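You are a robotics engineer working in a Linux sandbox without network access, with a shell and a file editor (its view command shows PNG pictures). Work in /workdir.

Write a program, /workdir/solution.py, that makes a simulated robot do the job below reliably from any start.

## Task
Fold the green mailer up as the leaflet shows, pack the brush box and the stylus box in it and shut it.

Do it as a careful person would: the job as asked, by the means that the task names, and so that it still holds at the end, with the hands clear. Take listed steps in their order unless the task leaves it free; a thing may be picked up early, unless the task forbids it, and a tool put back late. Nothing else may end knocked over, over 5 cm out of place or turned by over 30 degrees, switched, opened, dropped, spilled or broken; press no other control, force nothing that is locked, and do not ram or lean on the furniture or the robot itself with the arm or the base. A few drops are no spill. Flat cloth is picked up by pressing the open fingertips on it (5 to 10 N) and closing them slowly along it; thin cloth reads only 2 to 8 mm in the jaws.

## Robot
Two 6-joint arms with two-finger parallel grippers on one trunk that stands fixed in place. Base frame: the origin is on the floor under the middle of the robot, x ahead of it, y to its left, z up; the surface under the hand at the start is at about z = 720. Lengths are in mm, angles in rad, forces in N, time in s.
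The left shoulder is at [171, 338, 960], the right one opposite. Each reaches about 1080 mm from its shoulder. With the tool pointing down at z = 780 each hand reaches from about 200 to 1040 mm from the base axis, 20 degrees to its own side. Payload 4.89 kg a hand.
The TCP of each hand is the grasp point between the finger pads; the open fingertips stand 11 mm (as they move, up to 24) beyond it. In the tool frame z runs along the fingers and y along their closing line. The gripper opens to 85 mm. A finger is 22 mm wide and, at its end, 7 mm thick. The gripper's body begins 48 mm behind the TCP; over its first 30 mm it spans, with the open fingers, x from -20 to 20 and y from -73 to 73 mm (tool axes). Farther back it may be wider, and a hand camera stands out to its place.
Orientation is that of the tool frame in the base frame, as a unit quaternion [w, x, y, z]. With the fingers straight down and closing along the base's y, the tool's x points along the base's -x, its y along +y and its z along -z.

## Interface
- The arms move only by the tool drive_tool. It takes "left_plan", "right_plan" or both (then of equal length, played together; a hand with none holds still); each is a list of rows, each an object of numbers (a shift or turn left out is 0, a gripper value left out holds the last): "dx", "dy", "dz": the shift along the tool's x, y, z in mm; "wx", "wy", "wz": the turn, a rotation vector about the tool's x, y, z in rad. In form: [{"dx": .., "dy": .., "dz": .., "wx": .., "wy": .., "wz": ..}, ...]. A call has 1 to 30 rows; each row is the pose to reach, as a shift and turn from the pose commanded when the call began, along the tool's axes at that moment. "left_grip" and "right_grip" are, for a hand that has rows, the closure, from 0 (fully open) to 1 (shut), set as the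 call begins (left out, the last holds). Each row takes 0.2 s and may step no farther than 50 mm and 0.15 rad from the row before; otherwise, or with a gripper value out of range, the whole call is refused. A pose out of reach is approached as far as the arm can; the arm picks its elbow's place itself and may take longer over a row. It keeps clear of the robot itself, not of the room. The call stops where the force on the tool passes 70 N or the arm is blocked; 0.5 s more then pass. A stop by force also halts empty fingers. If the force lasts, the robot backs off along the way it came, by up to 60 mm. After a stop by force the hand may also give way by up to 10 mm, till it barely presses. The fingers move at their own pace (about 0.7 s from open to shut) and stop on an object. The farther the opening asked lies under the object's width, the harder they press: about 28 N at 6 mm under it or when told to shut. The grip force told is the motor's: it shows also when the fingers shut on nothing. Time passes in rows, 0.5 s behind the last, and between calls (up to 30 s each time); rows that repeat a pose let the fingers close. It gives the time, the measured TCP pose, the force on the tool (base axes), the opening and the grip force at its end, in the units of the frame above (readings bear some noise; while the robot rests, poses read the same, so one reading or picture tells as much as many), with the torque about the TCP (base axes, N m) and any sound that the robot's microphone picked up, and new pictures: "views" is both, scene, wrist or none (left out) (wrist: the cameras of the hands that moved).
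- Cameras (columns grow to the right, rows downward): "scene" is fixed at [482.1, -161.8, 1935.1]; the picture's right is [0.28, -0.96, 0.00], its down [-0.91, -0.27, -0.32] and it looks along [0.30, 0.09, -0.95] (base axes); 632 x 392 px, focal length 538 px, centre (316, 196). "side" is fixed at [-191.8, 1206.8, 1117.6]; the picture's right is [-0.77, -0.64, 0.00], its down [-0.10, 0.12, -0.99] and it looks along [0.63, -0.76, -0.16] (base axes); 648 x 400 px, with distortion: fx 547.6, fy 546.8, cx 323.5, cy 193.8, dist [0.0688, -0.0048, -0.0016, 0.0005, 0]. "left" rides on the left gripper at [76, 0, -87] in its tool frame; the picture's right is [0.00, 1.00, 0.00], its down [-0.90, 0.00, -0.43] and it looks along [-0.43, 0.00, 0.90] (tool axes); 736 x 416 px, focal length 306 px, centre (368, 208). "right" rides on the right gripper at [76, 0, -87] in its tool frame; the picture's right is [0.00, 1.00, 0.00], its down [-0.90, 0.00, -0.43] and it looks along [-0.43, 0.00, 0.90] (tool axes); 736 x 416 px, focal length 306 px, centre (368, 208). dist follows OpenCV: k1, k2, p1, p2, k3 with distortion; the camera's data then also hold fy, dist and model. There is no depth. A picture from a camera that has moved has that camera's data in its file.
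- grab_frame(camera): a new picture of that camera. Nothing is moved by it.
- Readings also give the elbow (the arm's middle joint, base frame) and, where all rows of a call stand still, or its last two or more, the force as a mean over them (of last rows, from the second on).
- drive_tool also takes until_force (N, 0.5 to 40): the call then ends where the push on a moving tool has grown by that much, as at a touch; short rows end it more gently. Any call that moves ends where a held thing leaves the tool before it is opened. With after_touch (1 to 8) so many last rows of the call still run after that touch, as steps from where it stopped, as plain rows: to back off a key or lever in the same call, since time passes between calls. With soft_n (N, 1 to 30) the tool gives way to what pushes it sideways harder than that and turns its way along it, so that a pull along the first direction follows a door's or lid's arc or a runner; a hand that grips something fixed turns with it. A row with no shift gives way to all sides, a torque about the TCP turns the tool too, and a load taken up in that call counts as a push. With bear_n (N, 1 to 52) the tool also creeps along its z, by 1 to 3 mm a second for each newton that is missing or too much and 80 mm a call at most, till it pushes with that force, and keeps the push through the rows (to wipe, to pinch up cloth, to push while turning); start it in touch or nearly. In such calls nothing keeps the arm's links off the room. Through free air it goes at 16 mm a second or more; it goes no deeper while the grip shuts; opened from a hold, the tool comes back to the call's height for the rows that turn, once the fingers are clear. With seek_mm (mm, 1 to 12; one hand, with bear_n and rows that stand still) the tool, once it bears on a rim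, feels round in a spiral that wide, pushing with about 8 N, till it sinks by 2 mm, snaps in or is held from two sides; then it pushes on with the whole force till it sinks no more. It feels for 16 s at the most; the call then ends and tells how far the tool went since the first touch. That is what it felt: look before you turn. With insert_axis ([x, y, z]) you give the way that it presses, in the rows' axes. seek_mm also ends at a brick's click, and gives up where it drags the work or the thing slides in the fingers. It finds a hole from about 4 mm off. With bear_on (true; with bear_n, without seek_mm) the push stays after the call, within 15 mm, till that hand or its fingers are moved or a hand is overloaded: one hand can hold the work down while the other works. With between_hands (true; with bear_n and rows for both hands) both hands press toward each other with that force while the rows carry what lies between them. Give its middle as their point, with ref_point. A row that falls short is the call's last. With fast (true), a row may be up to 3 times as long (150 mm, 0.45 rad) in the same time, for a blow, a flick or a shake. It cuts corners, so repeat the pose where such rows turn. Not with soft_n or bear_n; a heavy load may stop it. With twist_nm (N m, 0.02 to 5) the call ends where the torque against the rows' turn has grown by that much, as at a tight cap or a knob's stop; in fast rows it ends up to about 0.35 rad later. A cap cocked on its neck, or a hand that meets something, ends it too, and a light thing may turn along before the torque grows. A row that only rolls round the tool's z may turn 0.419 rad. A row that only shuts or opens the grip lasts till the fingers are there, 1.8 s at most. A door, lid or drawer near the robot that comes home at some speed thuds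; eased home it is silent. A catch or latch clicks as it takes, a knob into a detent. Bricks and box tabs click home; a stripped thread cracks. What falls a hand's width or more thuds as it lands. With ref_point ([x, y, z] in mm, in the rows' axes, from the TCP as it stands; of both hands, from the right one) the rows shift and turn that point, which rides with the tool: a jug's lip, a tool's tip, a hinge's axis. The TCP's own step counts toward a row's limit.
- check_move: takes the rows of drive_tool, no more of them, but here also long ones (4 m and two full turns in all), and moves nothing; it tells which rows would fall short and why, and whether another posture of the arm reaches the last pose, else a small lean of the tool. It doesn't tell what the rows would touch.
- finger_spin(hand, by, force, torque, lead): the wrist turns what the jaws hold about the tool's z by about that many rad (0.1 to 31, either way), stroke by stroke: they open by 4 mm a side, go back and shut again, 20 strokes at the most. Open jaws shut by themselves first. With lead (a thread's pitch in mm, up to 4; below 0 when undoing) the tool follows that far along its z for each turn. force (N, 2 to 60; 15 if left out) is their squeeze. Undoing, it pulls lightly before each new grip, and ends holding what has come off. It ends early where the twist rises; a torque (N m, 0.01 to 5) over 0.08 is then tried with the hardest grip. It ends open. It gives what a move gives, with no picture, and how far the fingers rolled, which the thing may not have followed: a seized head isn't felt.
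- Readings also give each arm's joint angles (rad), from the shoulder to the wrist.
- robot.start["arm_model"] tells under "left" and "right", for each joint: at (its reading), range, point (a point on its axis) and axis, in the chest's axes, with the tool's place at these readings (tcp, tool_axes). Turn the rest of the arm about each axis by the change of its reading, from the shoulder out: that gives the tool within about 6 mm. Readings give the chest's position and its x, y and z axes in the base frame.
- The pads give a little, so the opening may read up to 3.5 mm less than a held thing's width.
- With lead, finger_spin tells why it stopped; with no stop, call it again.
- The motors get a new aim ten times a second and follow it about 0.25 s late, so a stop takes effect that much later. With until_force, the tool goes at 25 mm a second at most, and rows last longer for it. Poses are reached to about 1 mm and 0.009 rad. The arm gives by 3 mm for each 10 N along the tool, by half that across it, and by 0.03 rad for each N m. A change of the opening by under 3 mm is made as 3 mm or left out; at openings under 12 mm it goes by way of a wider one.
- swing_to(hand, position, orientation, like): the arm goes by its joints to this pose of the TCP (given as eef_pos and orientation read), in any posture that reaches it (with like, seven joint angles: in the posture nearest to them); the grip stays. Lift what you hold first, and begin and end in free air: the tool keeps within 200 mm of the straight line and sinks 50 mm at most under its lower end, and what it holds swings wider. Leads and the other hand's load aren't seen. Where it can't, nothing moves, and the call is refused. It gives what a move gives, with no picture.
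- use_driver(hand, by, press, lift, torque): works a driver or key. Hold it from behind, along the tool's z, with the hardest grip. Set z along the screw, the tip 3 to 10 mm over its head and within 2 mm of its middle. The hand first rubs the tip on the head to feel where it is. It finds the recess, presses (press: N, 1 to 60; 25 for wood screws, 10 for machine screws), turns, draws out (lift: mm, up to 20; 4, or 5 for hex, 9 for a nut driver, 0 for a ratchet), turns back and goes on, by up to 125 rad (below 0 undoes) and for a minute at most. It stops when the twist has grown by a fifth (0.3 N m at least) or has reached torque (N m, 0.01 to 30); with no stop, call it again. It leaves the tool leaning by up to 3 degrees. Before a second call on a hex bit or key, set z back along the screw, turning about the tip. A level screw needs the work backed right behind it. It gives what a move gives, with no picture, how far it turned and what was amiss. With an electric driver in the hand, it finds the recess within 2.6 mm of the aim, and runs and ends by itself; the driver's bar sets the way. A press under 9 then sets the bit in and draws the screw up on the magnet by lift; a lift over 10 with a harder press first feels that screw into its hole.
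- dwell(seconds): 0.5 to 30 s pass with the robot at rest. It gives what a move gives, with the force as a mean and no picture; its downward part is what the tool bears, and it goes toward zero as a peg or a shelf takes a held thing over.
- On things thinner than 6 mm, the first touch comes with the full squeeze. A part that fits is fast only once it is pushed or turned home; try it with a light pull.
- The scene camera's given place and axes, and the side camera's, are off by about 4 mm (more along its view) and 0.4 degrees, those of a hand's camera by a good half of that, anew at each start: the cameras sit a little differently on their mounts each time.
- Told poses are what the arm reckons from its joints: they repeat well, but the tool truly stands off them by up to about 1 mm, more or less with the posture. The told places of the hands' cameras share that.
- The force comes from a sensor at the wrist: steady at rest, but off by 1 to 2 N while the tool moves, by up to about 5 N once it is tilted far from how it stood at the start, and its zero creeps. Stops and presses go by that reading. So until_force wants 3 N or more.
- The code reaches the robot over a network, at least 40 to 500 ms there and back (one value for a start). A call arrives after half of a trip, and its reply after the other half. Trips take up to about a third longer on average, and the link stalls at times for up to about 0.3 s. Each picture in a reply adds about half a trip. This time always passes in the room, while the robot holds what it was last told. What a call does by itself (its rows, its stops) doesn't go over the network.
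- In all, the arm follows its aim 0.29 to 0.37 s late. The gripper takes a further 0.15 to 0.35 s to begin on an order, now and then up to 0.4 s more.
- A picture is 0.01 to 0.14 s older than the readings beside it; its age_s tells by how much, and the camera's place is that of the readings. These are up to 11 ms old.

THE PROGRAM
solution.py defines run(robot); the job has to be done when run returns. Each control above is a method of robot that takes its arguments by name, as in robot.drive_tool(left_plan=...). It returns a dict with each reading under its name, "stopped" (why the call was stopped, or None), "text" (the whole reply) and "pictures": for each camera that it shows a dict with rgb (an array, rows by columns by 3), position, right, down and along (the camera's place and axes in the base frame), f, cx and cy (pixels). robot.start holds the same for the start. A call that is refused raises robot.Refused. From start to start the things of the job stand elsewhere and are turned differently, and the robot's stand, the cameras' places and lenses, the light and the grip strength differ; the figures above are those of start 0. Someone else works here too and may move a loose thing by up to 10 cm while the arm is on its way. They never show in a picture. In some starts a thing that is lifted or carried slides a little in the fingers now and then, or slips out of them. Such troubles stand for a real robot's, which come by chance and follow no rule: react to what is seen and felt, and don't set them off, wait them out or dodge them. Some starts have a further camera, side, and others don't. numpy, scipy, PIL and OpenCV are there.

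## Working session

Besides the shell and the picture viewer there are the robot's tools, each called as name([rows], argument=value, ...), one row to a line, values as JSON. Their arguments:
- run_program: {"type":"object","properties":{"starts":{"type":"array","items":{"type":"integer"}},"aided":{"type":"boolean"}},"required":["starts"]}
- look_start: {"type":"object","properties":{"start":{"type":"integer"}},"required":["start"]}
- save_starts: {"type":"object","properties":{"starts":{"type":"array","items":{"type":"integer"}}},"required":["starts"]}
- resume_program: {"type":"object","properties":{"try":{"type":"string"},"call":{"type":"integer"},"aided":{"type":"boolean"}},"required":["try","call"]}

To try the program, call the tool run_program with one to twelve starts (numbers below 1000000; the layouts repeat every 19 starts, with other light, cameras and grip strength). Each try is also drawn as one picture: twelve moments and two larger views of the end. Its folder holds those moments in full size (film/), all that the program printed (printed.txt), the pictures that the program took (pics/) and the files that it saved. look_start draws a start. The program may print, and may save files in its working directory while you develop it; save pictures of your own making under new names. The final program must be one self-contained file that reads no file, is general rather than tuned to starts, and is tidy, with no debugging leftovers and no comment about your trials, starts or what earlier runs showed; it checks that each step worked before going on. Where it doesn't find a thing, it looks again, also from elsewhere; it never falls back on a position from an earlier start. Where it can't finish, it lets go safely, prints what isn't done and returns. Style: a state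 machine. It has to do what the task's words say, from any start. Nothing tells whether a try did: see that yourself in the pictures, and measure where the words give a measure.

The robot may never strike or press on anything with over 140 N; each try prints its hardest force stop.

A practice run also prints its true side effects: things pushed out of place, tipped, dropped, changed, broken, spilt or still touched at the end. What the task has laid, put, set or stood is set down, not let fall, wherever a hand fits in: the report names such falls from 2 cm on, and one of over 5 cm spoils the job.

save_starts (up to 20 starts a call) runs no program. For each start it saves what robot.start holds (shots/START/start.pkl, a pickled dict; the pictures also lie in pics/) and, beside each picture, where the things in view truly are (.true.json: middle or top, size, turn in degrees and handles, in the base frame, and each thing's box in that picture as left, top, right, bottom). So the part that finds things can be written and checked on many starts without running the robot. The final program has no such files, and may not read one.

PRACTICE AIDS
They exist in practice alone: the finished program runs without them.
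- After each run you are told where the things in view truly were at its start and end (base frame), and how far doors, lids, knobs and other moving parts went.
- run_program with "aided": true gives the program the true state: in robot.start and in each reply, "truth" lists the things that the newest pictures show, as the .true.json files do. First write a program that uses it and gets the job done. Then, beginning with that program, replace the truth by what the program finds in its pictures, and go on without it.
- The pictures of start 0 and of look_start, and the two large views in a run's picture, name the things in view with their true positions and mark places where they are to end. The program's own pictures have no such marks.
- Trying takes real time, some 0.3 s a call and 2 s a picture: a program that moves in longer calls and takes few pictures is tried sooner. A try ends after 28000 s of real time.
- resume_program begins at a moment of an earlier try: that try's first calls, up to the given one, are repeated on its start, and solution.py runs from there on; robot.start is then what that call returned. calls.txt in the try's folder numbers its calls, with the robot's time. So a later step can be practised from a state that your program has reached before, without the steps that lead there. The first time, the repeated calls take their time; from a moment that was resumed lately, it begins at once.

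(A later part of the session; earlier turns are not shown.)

run_program(starts=[60,61,62,63,64,65,66,67,68,69], aided=false)

```text
start 60: the program ran to its end; ended at 913 s after 299 calls; force stops 0; side effects: none; picture: runs/070_start60/film.png
truly, at the start (base frame, mm): green mailer middle [872.0, -28.0, 721.0], turned 100.0 degrees; brush box middle [1020.0, -311.0, 729.0], turned 168.0 degrees; green mailer inside top [868.0, -29.0, 723.0], turned 100.0 degrees; stylus box middle [1010.0, 267.0, 729.0], turned -70.0 degrees; green mailer left lid wing middle [732.0, -153.0, 721.0], turned to 0.0 degrees (shut 90.0, open 0.0); green mailer tuck flap middle [641.0, -70.0, 721.0], turned to -0.0 degrees (shut 90.0, open 0.0); green mailer left back ear middle [813.0, -148.0, 721.0], turned to 0.0 degrees (shut 90.0, open 0.0); green mailer lid middle [715.0, -56.0, 721.0], turned to -0.0 degrees (shut 90.0, open 0.0); green mailer left inner wall middle [904.0, -207.0, 721.0], turned to -0.0 degrees (shut 90.0, open 0.0); green mailer left wall top middle [898.0, -176.0, 721.0], turned to -0.0 degrees (shut 90.0, open 0.0); green mailer back wall middle [792.0, -43.0, 721.0], turned to -0.0 degrees (shut 90.0, open 0.0); green mailer left outer wall middle [892.0, -144.0, 721.0], turned to -0.0 degrees (shut 90.0, open 0.0)
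truly, at the end (base frame, mm): green mailer middle [683.0, -21.0, 721.0], turned -58.0 degrees; brush box middle [705.0, -9.0, 732.0], turned -58.0 degrees; green mailer inside top [686.0, -18.0, 723.0], turned -58.0 degrees; stylus box middle [666.0, -29.0, 732.0], turned -58.0 degrees; green mailer right wall top middle [728.0, -93.0, 779.0], turned to 93.3 degrees (shut 90.0, open 0.0); green mailer left wall top middle [637.0, 52.0, 779.0], turned to 93.6 degrees (shut 90.0, open 0.0); green mailer right lid wing middle [724.0, -86.0, 757.0], turned to 88.9 degrees (shut 90.0, open 0.0); green mailer right front ear middle [703.0, -108.0, 749.0], turned to 89.4 degrees (shut 90.0, open 0.0); green mailer left lid wing middle [642.0, 45.0, 757.0], turned to 88.9 degrees (shut 90.0, open 0.0); green mailer left front ear middle [613.0, 36.0, 749.0], turned to 89.4 degrees (shut 90.0, open 0.0); green mailer right outer wall middle [730.0, -96.0, 751.0], turned to 89.5 degrees (shut 90.0, open 0.0); green mailer left outer wall middle [636.0, 54.0, 751.0], turned to 89.5 degrees (shut 90.0, open 0.0); green mailer right inner wall middle [726.0, -90.0, 751.0], turned to 86.0 degrees (shut 90.0, open 0.0); green mailer left inner wall middle [639.0, 48.0, 751.0], turned to 85.7 degrees (shut 90.0, open 0.0); green mailer lid middle [683.0, -20.0, 779.0], turned to 89.9 degrees (shut 90.0, open 0.0); green mailer right back ear middle [752.0, -78.0, 749.0], turned to 89.5 degrees (shut 90.0, open 0.0)
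truly, parts that move: green mailer left lid wing turns from 90 (shut) to 0 (open) degrees: 0 at the start, -0.6 to 92.2 on the way, 88.9 at the end; green mailer tuck flap turns from 90 (shut) to 0 (open) degrees: -0 at the start, -0 to 119.8 on the way, 89.8 at the end; green mailer left back ear turns from 90 (shut) to 0 (open) degrees: 0 at the start, -23 to 154.7 on the way, 89.5 at the end; green mailer lid turns from 90 (shut) to 0 (open) degrees: -0 at the start, -56.9 to 89.9 on the way, 89.9 at the end; green mailer left inner wall turns from 90 (shut) to 0 (open) degrees: -0 at the start, -0 to 100.8 on the way, 85.7 at the end; green mailer left wall top turns from 90 (shut) to 0 (open) degrees: -0 at the start, -0 to 97.6 on the way, 93.6 at the end; green mailer back wall turns from 90 (shut) to 0 (open) degrees: -0 at the start, -0 to 146.2 on the way, 91.3 at the end; green mailer left outer wall turns from 90 (shut) to 0 (open) degrees: -0 at the start, -0 to 90.5 on the way, 89.5 at the end
the mailer is folded, packed and shut

start 61: the program ran to its end; ended at 826 s after 283 calls; force stops 0; side effects: none; picture: runs/070_start61/film.png
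truly, at the start (base frame, mm): green mailer middle [786.0, -96.0, 721.0], turned 34.0 degrees; brush box middle [901.0, -335.0, 729.0], turned -25.0 degrees; green mailer inside top [784.0, -92.0, 723.0], turned 34.0 degrees; stylus box middle [900.0, 218.0, 729.0], turned -83.0 degrees; green mailer tuck flap middle [656.0, 100.0, 721.0], turned to -0.0 degrees (shut 90.0, open 0.0); green mailer lid middle [698.0, 37.0, 721.0], turned to -0.0 degrees (shut 90.0, open 0.0); green mailer right lid wing middle [779.0, 92.0, 721.0], turned to 0.0 degrees (shut 90.0, open 0.0); green mailer left lid wing middle [616.0, -17.0, 721.0], turned to 0.0 degrees (shut 90.0, open 0.0); green mailer left inner wall middle [635.0, -196.0, 721.0], turned to -0.0 degrees (shut 90.0, open 0.0); green mailer back wall middle [742.0, -29.0, 721.0], turned to -0.0 degrees (shut 90.0, open 0.0); green mailer left wall top middle [662.0, -179.0, 721.0], turned to -0.0 degrees (shut 90.0, open 0.0); green mailer left outer wall middle [688.0, -161.0, 721.0], turned to -0.0 degrees (shut 90.0, open 0.0); green mailer right back ear middle [832.0, 30.0, 721.0], turned to 0.0 degrees (shut 90.0, open 0.0); green mailer left back ear middle [653.0, -89.0, 721.0], turned to 0.0 degrees (shut 90.0, open 0.0); green mailer left front ear middle [741.0, -221.0, 721.0], turned to -0.0 degrees (shut 90.0, open 0.0); green mailer right outer wall middle [884.0, -30.0, 721.0], turned to -0.0 degrees (shut 90.0, open 0.0)
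truly, at the end (base frame, mm): green mailer middle [684.0, -19.0, 721.0], turned -59.0 degrees; brush box middle [709.0, -4.0, 732.0], turned 121.0 degrees; green mailer inside top [687.0, -16.0, 723.0], turned -59.0 degrees; stylus box middle [670.0, -25.0, 732.0], turned -61.0 degrees; green mailer right wall top middle [727.0, -92.0, 780.0], turned to 89.5 degrees (shut 90.0, open 0.0); green mailer left wall top middle [640.0, 55.0, 779.0], turned to 93.7 degrees (shut 90.0, open 0.0); green mailer right lid wing middle [724.0, -85.0, 757.0], turned to 88.9 degrees (shut 90.0, open 0.0); green mailer right front ear middle [702.0, -107.0, 749.0], turned to 89.4 degrees (shut 90.0, open 0.0); green mailer left lid wing middle [644.0, 48.0, 757.0], turned to 88.9 degrees (shut 90.0, open 0.0); green mailer left front ear middle [615.0, 39.0, 749.0], turned to 89.4 degrees (shut 90.0, open 0.0); green mailer right outer wall middle [729.0, -94.0, 751.0], turned to 89.5 degrees (shut 90.0, open 0.0); green mailer right inner wall middle [725.0, -88.0, 751.0], turned to 89.8 degrees (shut 90.0, open 0.0); green mailer left outer wall middle [638.0, 57.0, 751.0], turned to 89.5 degrees (shut 90.0, open 0.0); green mailer left inner wall middle [642.0, 51.0, 751.0], turned to 85.5 degrees (shut 90.0, open 0.0); green mailer lid middle [684.0, -18.0, 779.0], turned to 89.9 degrees (shut 90.0, open 0.0); green mailer right back ear middle [752.0, -77.0, 749.0], turned to 89.5 degrees (shut 90.0, open 0.0)
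truly, parts that move: green mailer tuck flap turns from 90 (shut) to 0 (open) degrees: -0 at the start, -0 to 121.3 on the way, 89.8 at the end; green mailer lid turns from 90 (shut) to 0 (open) degrees: -0 at the start, -58.5 to 89.9 on the way, 89.9 at the end; green mailer right lid wing turns from 90 (shut) to 0 (open) degrees: 0 at the start, 0 to 92 on the way, 88.9 at the end; green mailer left lid wing turns from 90 (shut) to 0 (open) degrees: 0 at the start, -1 to 92.2 on the way, 88.9 at the end; green mailer left inner wall turns from 90 (shut) to 0 (open) degrees: -0 at the start, -0 to 109.4 on the way, 85.5 at the end; green mailer back wall turns from 90 (shut) to 0 (open) degrees: -0 at the start, -0 to 145.4 on the way, 91.3 at the end; green mailer left wall top turns from 90 (shut) to 0 (open) degrees: -0 at the start, -0 to 94.1 on the way, 93.7 at the end; green mailer left outer wall turns from 90 (shut) to 0 (open) degrees: -0 at the start, -0 to 90.5 on the way, 89.5 at the end
the mailer is folded, packed and shut

start 62: the program ran to its end; ended at 842 s after 278 calls; force stops 0; side effects: none; picture: runs/070_start62/film.png
truly, at the start (base frame, mm): green mailer middle [794.0, -18.0, 721.0], turned 179.0 degrees; brush box middle [909.0, -337.0, 729.0], turned -155.0 degrees; green mailer inside top [794.0, -22.0, 723.0], turned 179.0 degrees; stylus box middle [881.0, 214.0, 729.0], turned -87.0 degrees; green mailer tuck flap middle [791.0, -253.0, 721.0], turned to -0.0 degrees (shut 90.0, open 0.0); green mailer right lid wing middle [694.0, -176.0, 721.0], turned to 0.0 degrees (shut 90.0, open 0.0); green mailer lid middle [792.0, -177.0, 721.0], turned to -0.0 degrees (shut 90.0, open 0.0); green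 mailer right front ear middle [687.0, 63.0, 721.0], turned to -0.0 degrees (shut 90.0, open 0.0); green mailer right inner wall middle [612.0, -16.0, 721.0], turned to -0.0 degrees (shut 90.0, open 0.0); green mailer right back ear middle [685.0, -96.0, 721.0], turned to 0.0 degrees (shut 90.0, open 0.0); green mailer right wall top middle [644.0, -16.0, 721.0], turned to -0.0 degrees (shut 90.0, open 0.0); green mailer left lid wing middle [890.0, -179.0, 721.0], turned to 0.0 degrees (shut 90.0, open 0.0); green mailer right outer wall middle [676.0, -16.0, 721.0], turned to -0.0 degrees (shut 90.0, open 0.0); green mailer back wall middle [793.0, -99.0, 721.0], turned to -0.0 degrees (shut 90.0, open 0.0); green mailer front wall middle [795.0, 62.0, 721.0], turned to 0.0 degrees (shut 90.0, open 0.0); green mailer left back ear middle [900.0, -98.0, 721.0], turned to 0.0 degrees (shut 90.0, open 0.0)
truly, at the end (base frame, mm): green mailer middle [681.0, -21.0, 721.0], turned -58.0 degrees; brush box middle [706.0, -4.0, 732.0], turned -58.0 degrees; green mailer inside top [684.0, -19.0, 723.0], turned -58.0 degrees; stylus box middle [669.0, -28.0, 732.0], turned -58.0 degrees; green mailer left wall top middle [636.0, 52.0, 779.0], turned to 91.7 degrees (shut 90.0, open 0.0); green mailer right wall top middle [726.0, -94.0, 779.0], turned to 93.3 degrees (shut 90.0, open 0.0); green mailer left lid wing middle [641.0, 45.0, 758.0], turned to 88.9 degrees (shut 90.0, open 0.0); green mailer right lid wing middle [722.0, -87.0, 758.0], turned to 88.8 degrees (shut 90.0, open 0.0); green mailer left front ear middle [611.0, 36.0, 749.0], turned to 89.4 degrees (shut 90.0, open 0.0); green mailer right front ear middle [701.0, -109.0, 749.0], turned to 89.4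 degrees (shut 90.0, open 0.0); green mailer left outer wall middle [635.0, 55.0, 751.0], turned to 89.5 degrees (shut 90.0, open 0.0); green mailer right outer wall middle [727.0, -96.0, 751.0], turned to 89.5 degrees (shut 90.0, open 0.0); green mailer left inner wall middle [638.0, 48.0, 751.0], turned to 87.6 degrees (shut 90.0, open 0.0); green mailer right inner wall middle [724.0, -90.0, 751.0], turned to 86.0 degrees (shut 90.0, open 0.0); green mailer lid middle [681.0, -21.0, 779.0], turned to 89.6 degrees (shut 90.0, open 0.0); green mailer left back ear middle [661.0, 67.0, 749.0], turned to 89.5 degrees (shut 90.0, open 0.0)
truly, parts that move: green mailer tuck flap turns from 90 (shut) to 0 (open) degrees: -0 at the start, -0 to 117.7 on the way, 90 at the end; green mailer right lid wing turns from 90 (shut) to 0 (open) degrees: 0 at the start, 0 to 92.1 on the way, 88.8 at the end; green mailer lid turns from 90 (shut) to 0 (open) degrees: -0 at the start, -57.8 to 89.6 on the way, 89.6 at the end; green mailer right front ear turns from 90 (shut) to 0 (open) degrees: -0 at the start, -45.3 to 155.9 on the way, 89.4 at the end; green mailer right inner wall turns from 90 (shut) to 0 (open) degrees: -0 at the start, -0 to 109.4 on the way, 86 at the end; green mailer right back ear turns from 90 (shut) to 0 (open) degrees: 0 at the start, -24.9 to 150.3 on the way, 89.5 at the end; green mailer right wall top turns from 90 (shut) to 0 (open) degrees: -0 at the start, -0.4 to 98.4 on the way, 93.3 at the end; green mailer left lid wing turns from 90 (shut) to 0 (open) degrees: 0 at the start, 0 to 93.3 on the way, 88.9 at the end
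the mailer is folded, packed and shut

start 63: the program ran to its end; ended at 873 s after 275 calls; force stops 0; side effects: none; picture: runs/070_start63/film.png
truly, at the start (base frame, mm): green mailer middle [827.0, 71.0, 721.0], turned 106.0 degrees; brush box middle [919.0, -265.0, 729.0], turned -69.0 degrees; green mailer inside top [823.0, 70.0, 723.0], turned 106.0 degrees; stylus box middle [931.0, 275.0, 729.0], turned -87.0 degrees; green mailer right inner wall middle [778.0, 246.0, 721.0], turned to -0.0 degrees (shut 90.0, open 0.0); green mailer right wall top middle [787.0, 216.0, 721.0], turned to -0.0 degrees (shut 90.0, open 0.0); green mailer right back ear middle [722.0, 154.0, 721.0], turned to 0.0 degrees (shut 90.0, open 0.0); green mailer right outer wall middle [795.0, 185.0, 721.0], turned to -0.0 degrees (shut 90.0, open 0.0); green mailer right lid wing middle [647.0, 123.0, 721.0], turned to 0.0 degrees (shut 90.0, open 0.0); green mailer right front ear middle [874.0, 196.0, 721.0], turned to -0.0 degrees (shut 90.0, open 0.0); green mailer left lid wing middle [699.0, -66.0, 721.0], turned to 0.0 degrees (shut 90.0, open 0.0); green mailer back wall middle [749.0, 50.0, 721.0], turned to -0.0 degrees (shut 90.0, open 0.0); green mailer lid middle [673.0, 28.0, 721.0], turned to -0.0 degrees (shut 90.0, open 0.0); green mailer tuck flap middle [601.0, 8.0, 721.0], turned to -0.0 degrees (shut 90.0, open 0.0); blue shorts middle [976.0, 433.0, 752.0], its own corners (two of the hem, then the upper outer ends) [[963.0, 387.0, 721.0], [1089.0, 399.0, 721.0], [1094.0, 507.0, 726.0], [963.0, 533.0, 723.0]], the middle of its top edge [1053.0, 458.0, 721.0], 18% lying open; green mailer left back ear middle [779.0, -53.0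, 721.0], turned to 0.0 degrees (shut 90.0, open 0.0)
truly, at the end (base frame, mm): green mailer middle [685.0, -23.0, 721.0], turned -58.0 degrees; brush box middle [709.0, -11.0, 732.0], turned 123.0 degrees; green mailer inside top [688.0, -21.0, 723.0], turned -58.0 degrees; stylus box middle [666.0, -34.0, 732.0], turned -57.0 degrees; green mailer right wall top middle [730.0, -95.0, 780.0], turned to 88.1 degrees (shut 90.0, open 0.0); green mailer left wall top middle [640.0, 49.0, 779.0], turned to 92.5 degrees (shut 90.0, open 0.0); green mailer right lid wing middle [726.0, -88.0, 758.0], turned to 88.9 degrees (shut 90.0, open 0.0); green mailer left lid wing middle [644.0, 43.0, 758.0], turned to 88.9 degrees (shut 90.0, open 0.0); green mailer right front ear middle [705.0, -111.0, 749.0], turned to 89.4 degrees (shut 90.0, open 0.0); green mailer left front ear middle [615.0, 33.0, 749.0], turned to 89.4 degrees (shut 90.0, open 0.0); green mailer right outer wall middle [732.0, -98.0, 751.0], turned to 89.5 degrees (shut 90.0, open 0.0); green mailer left outer wall middle [638.0, 52.0, 751.0], turned to 89.5 degrees (shut 90.0, open 0.0); green mailer right inner wall middle [728.0, -92.0, 752.0], turned to 91.2 degrees (shut 90.0, open 0.0); green mailer left inner wall middle [642.0, 46.0, 751.0], turned to 86.8 degrees (shut 90.0, open 0.0); green mailer lid middle [685.0, -23.0, 779.0], turned to 89.8 degrees (shut 90.0, open 0.0); green mailer right back ear middle [754.0, -80.0, 749.0], turned to 89.5 degrees (shut 90.0, open 0.0)
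truly, parts that move: green mailer right inner wall turns from 90 (shut) to 0 (open) degrees: -0 at the start, -0 to 99.1 on the way, 91.2 at the end; green mailer right wall top turns from 90 (shut) to 0 (open) degrees: -0 at the start, -0.4 to 98.2 on the way, 88.1 at the end; green mailer right back ear turns from 90 (shut) to 0 (open) degrees: 0 at the start, -23 to 152.4 on the way, 89.5 at the end; green mailer right outer wall turns from 90 (shut) to 0 (open) degrees: -0 at the start, -0 to 90.5 on the way, 89.5 at the end; green mailer right lid wing turns from 90 (shut) to 0 (open) degrees: 0 at the start, -0.1 to 93.1 on the way, 88.9 at the end; green mailer right front ear turns from 90 (shut) to 0 (open) degrees: -0 at the start, -49 to 156 on the way, 89.4 at the end; green mailer left lid wing turns from 90 (shut) to 0 (open) degrees: 0 at the start, -1 to 91.6 on the way, 88.9 at the end; green mailer back wall turns from 90 (shut) to 0 (open) degrees: -0 at the start, -0 to 146.1 on the way, 91.2 at the end
the mailer is folded, packed and shut

start 64: the program ran to its end; ended at 793 s after 279 calls; force stops 0; side effects: none; picture: runs/070_start64/film.png
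truly, at the start (base frame, mm): green mailer middle [826.0, -2.0, 721.0], turned 91.0 degrees; brush box middle [947.0, -244.0, 729.0], turned 63.0 degrees; green mailer inside top [822.0, -2.0, 723.0], turned 91.0 degrees; stylus box middle [931.0, 276.0, 729.0], turned -68.0 degrees; green mailer left lid wing middle [667.0, -102.0, 721.0], turned to 0.0 degrees (shut 90.0, open 0.0); green mailer left back ear middle [748.0, -110.0, 721.0], turned to 0.0 degrees (shut 90.0, open 0.0); green mailer right lid wing middle [665.0, 94.0, 721.0], turned to 0.0 degrees (shut 90.0, open 0.0); green mailer left inner wall middle [828.0, -183.0, 721.0], turned to -0.0 degrees (shut 90.0, open 0.0); green mailer right back ear middle [745.0, 105.0, 721.0], turned to 0.0 degrees (shut 90.0, open 0.0); green mailer left wall top middle [827.0, -152.0, 721.0], turned to -0.0 degrees (shut 90.0, open 0.0); green mailer lid middle [666.0, -4.0, 721.0], turned to -0.0 degrees (shut 90.0, open 0.0); green mailer left outer wall middle [827.0, -119.0, 721.0], turned to -0.0 degrees (shut 90.0, open 0.0); green mailer right inner wall middle [823.0, 180.0, 721.0], turned to -0.0 degrees (shut 90.0, open 0.0); green mailer tuck flap middle [591.0, -5.0, 721.0], turned to -0.0 degrees (shut 90.0, open 0.0); green mailer right wall top middle [824.0, 148.0, 721.0], turned to -0.0 degrees (shut 90.0, open 0.0); green mailer back wall middle [745.0, -3.0, 721.0], turned to -0.0 degrees (shut 90.0, open 0.0)
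truly, at the end (base frame, mm): green mailer middle [682.0, -17.0, 721.0], turned -59.0 degrees; brush box middle [707.0, -2.0, 732.0], turned 121.0 degrees; green mailer inside top [686.0, -15.0, 723.0], turned -59.0 degrees; stylus box middle [669.0, -20.0, 732.0], turned -59.0 degrees; green mailer right wall top middle [726.0, -90.0, 779.0], turned to 94.6 degrees (shut 90.0, open 0.0); green mailer left wall top middle [639.0, 57.0, 779.0], turned to 94.0 degrees (shut 90.0, open 0.0); green mailer right lid wing middle [722.0, -83.0, 758.0], turned to 88.8 degrees (shut 90.0, open 0.0); green mailer left lid wing middle [643.0, 50.0, 758.0], turned to 88.9 degrees (shut 90.0, open 0.0); green mailer right front ear middle [700.0, -105.0, 749.0], turned to 89.4 degrees (shut 90.0, open 0.0); green mailer left front ear middle [613.0, 41.0, 749.0], turned to 89.4 degrees (shut 90.0, open 0.0); green mailer right outer wall middle [727.0, -93.0, 751.0], turned to 89.5 degrees (shut 90.0, open 0.0); green mailer left outer wall middle [637.0, 59.0, 751.0], turned to 89.5 degrees (shut 90.0, open 0.0); green mailer right inner wall middle [724.0, -87.0, 751.0], turned to 84.7 degrees (shut 90.0, open 0.0); green mailer left inner wall middle [641.0, 53.0, 751.0], turned to 85.3 degrees (shut 90.0, open 0.0); green mailer lid middle [682.0, -16.0, 779.0], turned to 89.8 degrees (shut 90.0, open 0.0); green mailer right back ear middle [750.0, -75.0, 749.0], turned to 89.5 degrees (shut 90.0, open 0.0)
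truly, parts that move: green mailer left lid wing turns from 90 (shut) to 0 (open) degrees: 0 at the start, -0.8 to 93.4 on the way, 88.9 at the end; green mailer left back ear turns from 90 (shut) to 0 (open) degrees: 0 at the start, -23.3 to 153.1 on the way, 89.5 at the end; green mailer right lid wing turns from 90 (shut) to 0 (open) degrees: 0 at the start, -0.2 to 91.2 on the way, 88.8 at the end; green mailer left inner wall turns from 90 (shut) to 0 (open) degrees: -0 at the start, -0 to 110.1 on the way, 85.3 at the end; green mailer right back ear turns from 90 (shut) to 0 (open) degrees: 0 at the start, -23.3 to 151.1 on the way, 89.5 at the end; green mailer left wall top turns from 90 (shut) to 0 (open) degrees: -0 at the start, -0 to 94.1 on the way, 94 at the end; green mailer lid turns from 90 (shut) to 0 (open) degrees: -0 at the start, -58.3 to 89.8 on the way, 89.8 at the end; green mailer left outer wall turns from 90 (shut) to 0 (open) degrees: -0 at the start, -0 to 90.5 on the way, 89.5 at the end
the mailer is folded, packed and shut

start 65: the program ran to its end; ended at 828 s after 281 calls; force stops 0; side effects: none; picture: runs/070_start65/film.png
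truly, at the start (base frame, mm): green mailer middle [824.0, -73.0, 721.0], turned 47.0 degrees; brush box middle [912.0, -349.0, 729.0], turned -154.0 degrees; green mailer inside top [821.0, -70.0, 723.0], turned 47.0 degrees; stylus box middle [888.0, 258.0, 729.0], turned -71.0 degrees; green mailer left inner wall middle [701.0, -206.0, 721.0], turned to -0.0 degrees (shut 90.0, open 0.0); green mailer left wall top middle [722.0, -183.0, 721.0], turned to -0.0 degrees (shut 90.0, open 0.0); green mailer left outer wall middle [744.0, -159.0, 721.0], turned to -0.0 degrees (shut 90.0, open 0.0); green mailer left back ear middle [693.0, -98.0, 721.0], turned to 0.0 degrees (shut 90.0, open 0.0); green mailer left front ear middle [809.0, -205.0, 721.0], turned to -0.0 degrees (shut 90.0, open 0.0); green mailer left lid wing middle [640.0, -36.0, 721.0], turned to 0.0 degrees (shut 90.0, open 0.0)
truly, at the end (base frame, mm): green mailer middle [683.0, -21.0, 721.0], turned -58.0 degrees; brush box middle [709.0, -5.0, 732.0], turned -57.0 degrees; green mailer inside top [686.0, -19.0, 723.0], turned -58.0 degrees; stylus box middle [673.0, -27.0, 732.0], turned -57.0 degrees; green mailer right wall top middle [729.0, -93.0, 779.0], turned to 94.6 degrees (shut 90.0, open 0.0); green mailer left wall top middle [637.0, 51.0, 779.0], turned to 93.0 degrees (shut 90.0, open 0.0); green mailer right lid wing middle [725.0, -86.0, 757.0], turned to 88.8 degrees (shut 90.0, open 0.0); green mailer right front ear middle [704.0, -108.0, 749.0], turned to 89.4 degrees (shut 90.0, open 0.0); green mailer left front ear middle [612.0, 35.0, 749.0], turned to 89.4 degrees (shut 90.0, open 0.0); green mailer left lid wing middle [642.0, 45.0, 757.0], turned to 88.9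 degrees (shut 90.0, open 0.0); green mailer right outer wall middle [730.0, -95.0, 751.0], turned to 89.5 degrees (shut 90.0, open 0.0); green mailer left outer wall middle [635.0, 54.0, 751.0], turned to 89.5 degrees (shut 90.0, open 0.0); green mailer right inner wall middle [727.0, -89.0, 751.0], turned to 84.7 degrees (shut 90.0, open 0.0); green mailer left inner wall middle [639.0, 48.0, 751.0], turned to 86.3 degrees (shut 90.0, open 0.0); green mailer lid middle [683.0, -21.0, 778.0], turned to 90.6 degrees (shut 90.0, open 0.0); green mailer right back ear middle [753.0, -77.0, 749.0], turned to 89.5 degrees (shut 90.0, open 0.0)
truly, parts that move: green mailer left inner wall turns from 90 (shut) to 0 (open) degrees: -0 at the start, -0 to 102 on the way, 86.3 at the end; green mailer left wall top turns from 90 (shut) to 0 (open) degrees: -0 at the start, -0 to 93.1 on the way, 93 at the end; green mailer left outer wall turns from 90 (shut) to 0 (open) degrees: -0 at the start, -0 to 90.5 on the way, 89.5 at the end; green mailer left back ear turns from 90 (shut) to 0 (open) degrees: 0 at the start, -21.5 to 154.1 on the way, 89.5 at the end; green mailer left front ear turns from 90 (shut) to 0 (open) degrees: -0 at the start, -46.9 to 154.9 on the way, 89.4 at the end; green mailer left lid wing turns from 90 (shut) to 0 (open) degrees: 0 at the start, -1 to 92.7 on the way, 88.9 at the end; green mailer right back ear turns from 90 (shut) to 0 (open) degrees: 0 at the start, -21.5 to 150 on the way, 89.5 at the end; green mailer right wall top turns from 90 (shut) to 0 (open) degrees: -0 at the start, -0.4 to 98.7 on the way, 94.6 at the end
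the mailer is folded, packed and shut

start 66: the program ran to its end; ended at 887 s after 285 calls; force stops 1, the hardest at 70 N; side effects: none; picture: runs/070_start66/film.png
truly, at the start (base frame, mm): green mailer middle [668.0, -136.0, 721.0], turned -102.0 degrees; brush box middle [853.0, -400.0, 729.0], turned -111.0 degrees; green mailer inside top [672.0, -136.0, 723.0], turned -102.0 degrees; stylus box middle [813.0, 161.0, 729.0], turned -89.0 degrees; green mailer left front ear middle [612.0, -14.0, 721.0], turned to -0.0 degrees (shut 90.0, open 0.0); green mailer left inner wall middle [705.0, 42.0, 721.0], turned to -0.0 degrees (shut 90.0, open 0.0); green mailer left wall top middle [698.0, 11.0, 721.0], turned to -0.0 degrees (shut 90.0, open 0.0); green mailer left outer wall middle [692.0, -21.0, 721.0], turned to -0.0 degrees (shut 90.0, open 0.0); green mailer front wall middle [589.0, -119.0, 721.0], turned to 0.0 degrees (shut 90.0, open 0.0); green mailer left back ear middle [767.0, -47.0, 721.0], turned to 0.0 degrees (shut 90.0, open 0.0); green mailer back wall middle [747.0, -152.0, 721.0], turned to -0.0 degrees (shut 90.0, open 0.0); green mailer right front ear middle [568.0, -225.0, 721.0], turned to -0.0 degrees (shut 90.0, open 0.0); green mailer left lid wing middle [844.0, -72.0, 721.0], turned to 0.0 degrees (shut 90.0, open 0.0)
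truly, at the end (base frame, mm): green mailer middle [683.0, -21.0, 721.0], turned -59.0 degrees; brush box middle [710.0, -6.0, 732.0], turned -59.0 degrees; green mailer inside top [686.0, -19.0, 723.0], turned -59.0 degrees; stylus box middle [670.0, -27.0, 732.0], turned -59.0 degrees; green mailer left wall top middle [639.0, 52.0, 779.0], turned to 93.8 degrees (shut 90.0, open 0.0); green mailer right wall top middle [727.0, -94.0, 779.0], turned to 94.7 degrees (shut 90.0, open 0.0); green mailer left lid wing middle [643.0, 45.0, 758.0], turned to 88.8 degrees (shut 90.0, open 0.0); green mailer left front ear middle [614.0, 37.0, 749.0], turned to 89.4 degrees (shut 90.0, open 0.0); green mailer right lid wing middle [723.0, -87.0, 758.0], turned to 88.8 degrees (shut 90.0, open 0.0); green mailer right front ear middle [702.0, -109.0, 749.0], turned to 89.4 degrees (shut 90.0, open 0.0); green mailer left outer wall middle [637.0, 55.0, 751.0], turned to 89.5 degrees (shut 90.0, open 0.0); green mailer left inner wall middle [641.0, 49.0, 751.0], turned to 85.5 degrees (shut 90.0, open 0.0); green mailer right outer wall middle [728.0, -97.0, 751.0], turned to 89.5 degrees (shut 90.0, open 0.0); green mailer right inner wall middle [725.0, -91.0, 751.0], turned to 84.6 degrees (shut 90.0, open 0.0); green mailer lid middle [683.0, -21.0, 779.0], turned to 89.2 degrees (shut 90.0, open 0.0); green mailer left back ear middle [663.0, 66.0, 749.0], turned to 89.5 degrees (shut 90.0, open 0.0)
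truly, parts that move: green mailer left front ear turns from 90 (shut) to 0 (open) degrees: -0 at the start, -40.7 to 154.8 on the way, 89.4 at the end; green mailer left inner wall turns from 90 (shut) to 0 (open) degrees: -0 at the start, -0 to 109.7 on the way, 85.5 at the end; green mailer left wall top turns from 90 (shut) to 0 (open) degrees: -0 at the start, -0 to 94.6 on the way, 93.8 at the end; green mailer left outer wall turns from 90 (shut) to 0 (open) degrees: -0 at the start, -0 to 90.5 on the way, 89.5 at the end; green mailer front wall turns from 90 (shut) to 0 (open) degrees: 0 at the start, 0 to 149.9 on the way, 89.2 at the end; green mailer left back ear turns from 90 (shut) to 0 (open) degrees: 0 at the start, -24.1 to 151.4 on the way, 89.5 at the end; green mailer back wall turns from 90 (shut) to 0 (open) degrees: -0 at the start, -0 to 146.6 on the way, 91.1 at the end; green mailer right front ear turns from 90 (shut) to 0 (open) degrees: -0 at the start, -40.7 to 155.8 on the way, 89.4 at the end
the mailer is folded, packed and shut

start 67: the program ran to its end; ended at 838 s after 302 calls; force stops 0; side effects: none; picture: runs/070_start67/film.png
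truly, at the start (base frame, mm): green mailer middle [861.0, 31.0, 721.0], turned 94.0 degrees; brush box middle [1008.0, -207.0, 729.0], turned -90.0 degrees; green mailer inside top [857.0, 31.0, 723.0], turned 94.0 degrees; stylus box middle [940.0, 312.0, 729.0], turned -119.0 degrees; green mailer left lid wing middle [708.0, -77.0, 721.0], turned to 0.0 degrees (shut 90.0, open 0.0); green mailer left back ear middle [789.0, -81.0, 721.0], turned to 0.0 degrees (shut 90.0, open 0.0); green mailer right lid wing middle [695.0, 119.0, 721.0], turned to 0.0 degrees (shut 90.0, open 0.0); green mailer left inner wall middle [873.0, -150.0, 721.0], turned to -0.0 degrees (shut 90.0, open 0.0); green mailer left wall top middle [871.0, -119.0, 721.0], turned to -0.0 degrees (shut 90.0, open 0.0); green mailer left outer wall middle [869.0, -86.0, 721.0], turned to -0.0 degrees (shut 90.0, open 0.0); green mailer right back ear middle [775.0, 133.0, 721.0], turned to 0.0 degrees (shut 90.0, open 0.0); green mailer tuck flap middle [627.0, 16.0, 721.0], turned to -0.0 degrees (shut 90.0, open 0.0); green mailer lid middle [702.0, 21.0, 721.0], turned to -0.0 degrees (shut 90.0, open 0.0); green mailer right inner wall middle [849.0, 212.0, 721.0], turned to -0.0 degrees (shut 90.0, open 0.0); green mailer right wall top middle [851.0, 181.0, 721.0], turned to -0.0 degrees (shut 90.0, open 0.0); green mailer back wall middle [781.0, 26.0, 721.0], turned to -0.0 degrees (shut 90.0, open 0.0)
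truly, at the end (base frame, mm): 
truly, parts that move: green mailer left lid wing turns from 90 (shut) to 0 (open) degrees: 0 at the start, -1.1 to 87.9 on the way, 87.9 at the end; green mailer left back ear turns from 90 (shut) to 0 (open) degrees: 0 at the start, -23.2 to 154.2 on the way, 89.5 at the end; green mailer right lid wing turns from 90 (shut) to 0 (open) degrees: 0 at the start, 0 to 87.9 on the way, 87.9 at the end; green mailer left inner wall turns from 90 (shut) to 0 (open) degrees: -0 at the start, -0 to 108.5 on the way, 84.4 at the end; green mailer left wall top turns from 90 (shut) to 0 (open) degrees: -0 at the start, -0 to 94.9 on the way, 94.9 at the end; green mailer left outer wall turns from 90 (shut) to 0 (open) degrees: -0 at the start, -0 to 90.5 on the way, 89.5 at the end; green mailer right back ear turns from 90 (shut) to 0 (open) degrees: 0 at the start, -23.2 to 155.5 on the way, 89.4 at the end; green mailer tuck flap turns from 90 (shut) to 0 (open) degrees: -0 at the start, -0 to 5.2 on the way, 5.2 at the end
pack the stylus box: the stylus box is not in the fingers
fold the wings: a wing is not between the fingers
fold the wings: a wing is not between the fingers
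the mailer is folded, packed and shut

start 68: the program ran to its end; ended at 791 s after 260 calls; force stops 0; side effects: none; picture: runs/070_start68/film.png
truly, at the start (base frame, mm): green mailer middle [716.0, 53.0, 721.0], turned -75.0 degrees; brush box middle [855.0, -270.0, 729.0], turned 71.0 degrees; green mailer inside top [720.0, 54.0, 723.0], turned -75.0 degrees; stylus box middle [830.0, 330.0, 729.0], turned -107.0 degrees; green mailer right inner wall middle [762.0, -122.0, 721.0], turned to -0.0 degrees (shut 90.0, open 0.0); green mailer right wall top middle [754.0, -92.0, 721.0], turned to -0.0 degrees (shut 90.0, open 0.0); green mailer right front ear middle [666.0, -71.0, 721.0], turned to -0.0 degrees (shut 90.0, open 0.0); green mailer right outer wall middle [746.0, -60.0, 721.0], turned to -0.0 degrees (shut 90.0, open 0.0); green mailer right back ear middle [819.0, -31.0, 721.0], turned to 0.0 degrees (shut 90.0, open 0.0); green mailer left front ear middle [612.0, 137.0, 721.0], turned to -0.0 degrees (shut 90.0, open 0.0); green mailer left inner wall middle [670.0, 229.0, 721.0], turned to -0.0 degrees (shut 90.0, open 0.0); green mailer front wall middle [638.0, 33.0, 721.0], turned to 0.0 degrees (shut 90.0, open 0.0); green mailer left wall top middle [678.0, 198.0, 721.0], turned to -0.0 degrees (shut 90.0, open 0.0); green mailer left outer wall middle [686.0, 167.0, 721.0], turned to -0.0 degrees (shut 90.0, open 0.0); green mailer right lid wing middle [895.0, -1.0, 721.0], turned to 0.0 degrees (shut 90.0, open 0.0); green mailer back wall middle [794.0, 74.0, 721.0], turned to -0.0 degrees (shut 90.0, open 0.0)
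truly, at the end (base frame, mm): green mailer middle [684.0, -18.0, 721.0], turned -58.0 degrees; brush box middle [711.0, -3.0, 732.0], turned 122.0 degrees; green mailer inside top [687.0, -16.0, 723.0], turned -58.0 degrees; stylus box middle [669.0, -27.0, 732.0], turned -57.0 degrees; green mailer right wall top middle [729.0, -90.0, 780.0], turned to 90.2 degrees (shut 90.0, open 0.0); green mailer left wall top middle [638.0, 54.0, 780.0], turned to 90.3 degrees (shut 90.0, open 0.0); green mailer right lid wing middle [725.0, -84.0, 757.0], turned to 88.9 degrees (shut 90.0, open 0.0); green mailer left lid wing middle [643.0, 48.0, 757.0], turned to 88.9 degrees (shut 90.0, open 0.0); green mailer right front ear middle [704.0, -106.0, 749.0], turned to 89.4 degrees (shut 90.0, open 0.0); green mailer left front ear middle [614.0, 38.0, 749.0], turned to 89.4 degrees (shut 90.0, open 0.0); green mailer right outer wall middle [731.0, -93.0, 751.0], turned to 89.5 degrees (shut 90.0, open 0.0); green mailer left outer wall middle [637.0, 57.0, 751.0], turned to 89.5 degrees (shut 90.0, open 0.0); green mailer right inner wall middle [727.0, -87.0, 751.0], turned to 89.1 degrees (shut 90.0, open 0.0); green mailer left inner wall middle [640.0, 51.0, 751.0], turned to 89.0 degrees (shut 90.0, open 0.0); green mailer lid middle [684.0, -18.0, 779.0], turned to 89.8 degrees (shut 90.0, open 0.0); green mailer right back ear middle [753.0, -75.0, 749.0], turned to 89.5 degrees (shut 90.0, open 0.0)
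truly, parts that move: green mailer right inner wall turns from 90 (shut) to 0 (open) degrees: -0 at the start, -0 to 100.5 on the way, 89.1 at the end; green mailer right wall top turns from 90 (shut) to 0 (open) degrees: -0 at the start, -0.4 to 98.2 on the way, 90.2 at the end; green mailer right front ear turns from 90 (shut) to 0 (open) degrees: -0 at the start, -46.5 to 155.1 on the way, 89.4 at the end; green mailer right outer wall turns from 90 (shut) to 0 (open) degrees: -0 at the start, -0 to 90.5 on the way, 89.5 at the end; green mailer right back ear turns from 90 (shut) to 0 (open) degrees: 0 at the start, -22.4 to 149.9 on the way, 89.5 at the end; green mailer left front ear turns from 90 (shut) to 0 (open) degrees: -0 at the start, -46.5 to 155.2 on the way, 89.4 at the end; green mailer left inner wall turns from 90 (shut) to 0 (open) degrees: -0 at the start, -0 to 101.1 on the way, 89 at the end; green mailer front wall turns from 90 (shut) to 0 (open) degrees: 0 at the start, 0 to 151.4 on the way, 89.1 at the end
the mailer is folded, packed and shut

start 69: the program ran to its end; ended at 890 s after 272 calls; force stops 0; side effects: none; picture: runs/070_start69/film.png
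truly, at the start (base frame, mm): green mailer middle [788.0, -26.0, 721.0], turned -25.0 degrees; brush box middle [920.0, -356.0, 729.0], turned 96.0 degrees; green mailer inside top [790.0, -23.0, 723.0], turned -25.0 degrees; stylus box middle [930.0, 267.0, 729.0], turned -86.0 degrees; green mailer left front ear middle [657.0, -53.0, 721.0], turned to -0.0 degrees (shut 90.0, open 0.0); green mailer front wall middle [754.0, -99.0, 721.0], turned to 0.0 degrees (shut 90.0, open 0.0)
truly, at the end (base frame, mm): green mailer middle [686.0, -19.0, 721.0], turned -59.0 degrees; brush box middle [711.0, -6.0, 732.0], turned -59.0 degrees; green mailer inside top [690.0, -17.0, 723.0], turned -59.0 degrees; stylus box middle [672.0, -24.0, 732.0], turned -59.0 degrees; green mailer right wall top middle [730.0, -93.0, 779.0], turned to 94.6 degrees (shut 90.0, open 0.0); green mailer left wall top middle [643.0, 54.0, 779.0], turned to 93.6 degrees (shut 90.0, open 0.0); green mailer right lid wing middle [726.0, -86.0, 757.0], turned to 88.9 degrees (shut 90.0, open 0.0); green mailer left lid wing middle [647.0, 47.0, 757.0], turned to 88.9 degrees (shut 90.0, open 0.0); green mailer right front ear middle [704.0, -107.0, 749.0], turned to 89.4 degrees (shut 90.0, open 0.0); green mailer left front ear middle [617.0, 39.0, 749.0], turned to 89.4 degrees (shut 90.0, open 0.0); green mailer right outer wall middle [731.0, -95.0, 751.0], turned to 89.5 degrees (shut 90.0, open 0.0); green mailer left outer wall middle [641.0, 57.0, 751.0], turned to 89.5 degrees (shut 90.0, open 0.0); green mailer right inner wall middle [728.0, -89.0, 751.0], turned to 84.7 degrees (shut 90.0, open 0.0); green mailer left inner wall middle [644.0, 51.0, 751.0], turned to 85.7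 degrees (shut 90.0, open 0.0); green mailer lid middle [686.0, -19.0, 779.0], turned to 89.9 degrees (shut 90.0, open 0.0); green mailer right back ear middle [754.0, -78.0, 749.0], turned to 89.5 degrees (shut 90.0, open 0.0)
truly, parts that move: green mailer left front ear turns from 90 (shut) to 0 (open) degrees: -0 at the start, -48.3 to 154.5 on the way, 89.4 at the end; green mailer front wall turns from 90 (shut) to 0 (open) degrees: 0 at the start, 0 to 151.9 on the way, 89.2 at the end; green mailer left back ear turns from 90 (shut) to 0 (open) degrees: 0 at the start, -22 to 151.5 on the way, 89.5 at the end; green mailer right front ear turns from 90 (shut) to 0 (open) degrees: -0 at the start, -48.3 to 156.1 on the way, 89.4 at the end; green mailer left wall top turns from 90 (shut) to 0 (open) degrees: -0 at the start, -0 to 93.7 on the way, 93.6 at the end; green mailer right wall top turns from 90 (shut) to 0 (open) degrees: -0 at the start, -0.4 to 98.4 on the way, 94.6 at the end; green mailer right inner wall turns from 90 (shut) to 0 (open) degrees: -0 at the start, -0 to 109.4 on the way, 84.7 at the end; green mailer left outer wall turns from 90 (shut) to 0 (open) degrees: -0 at the start, -0 to 90.5 on the way, 89.5 at the end
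the mailer is folded, packed and shut
```

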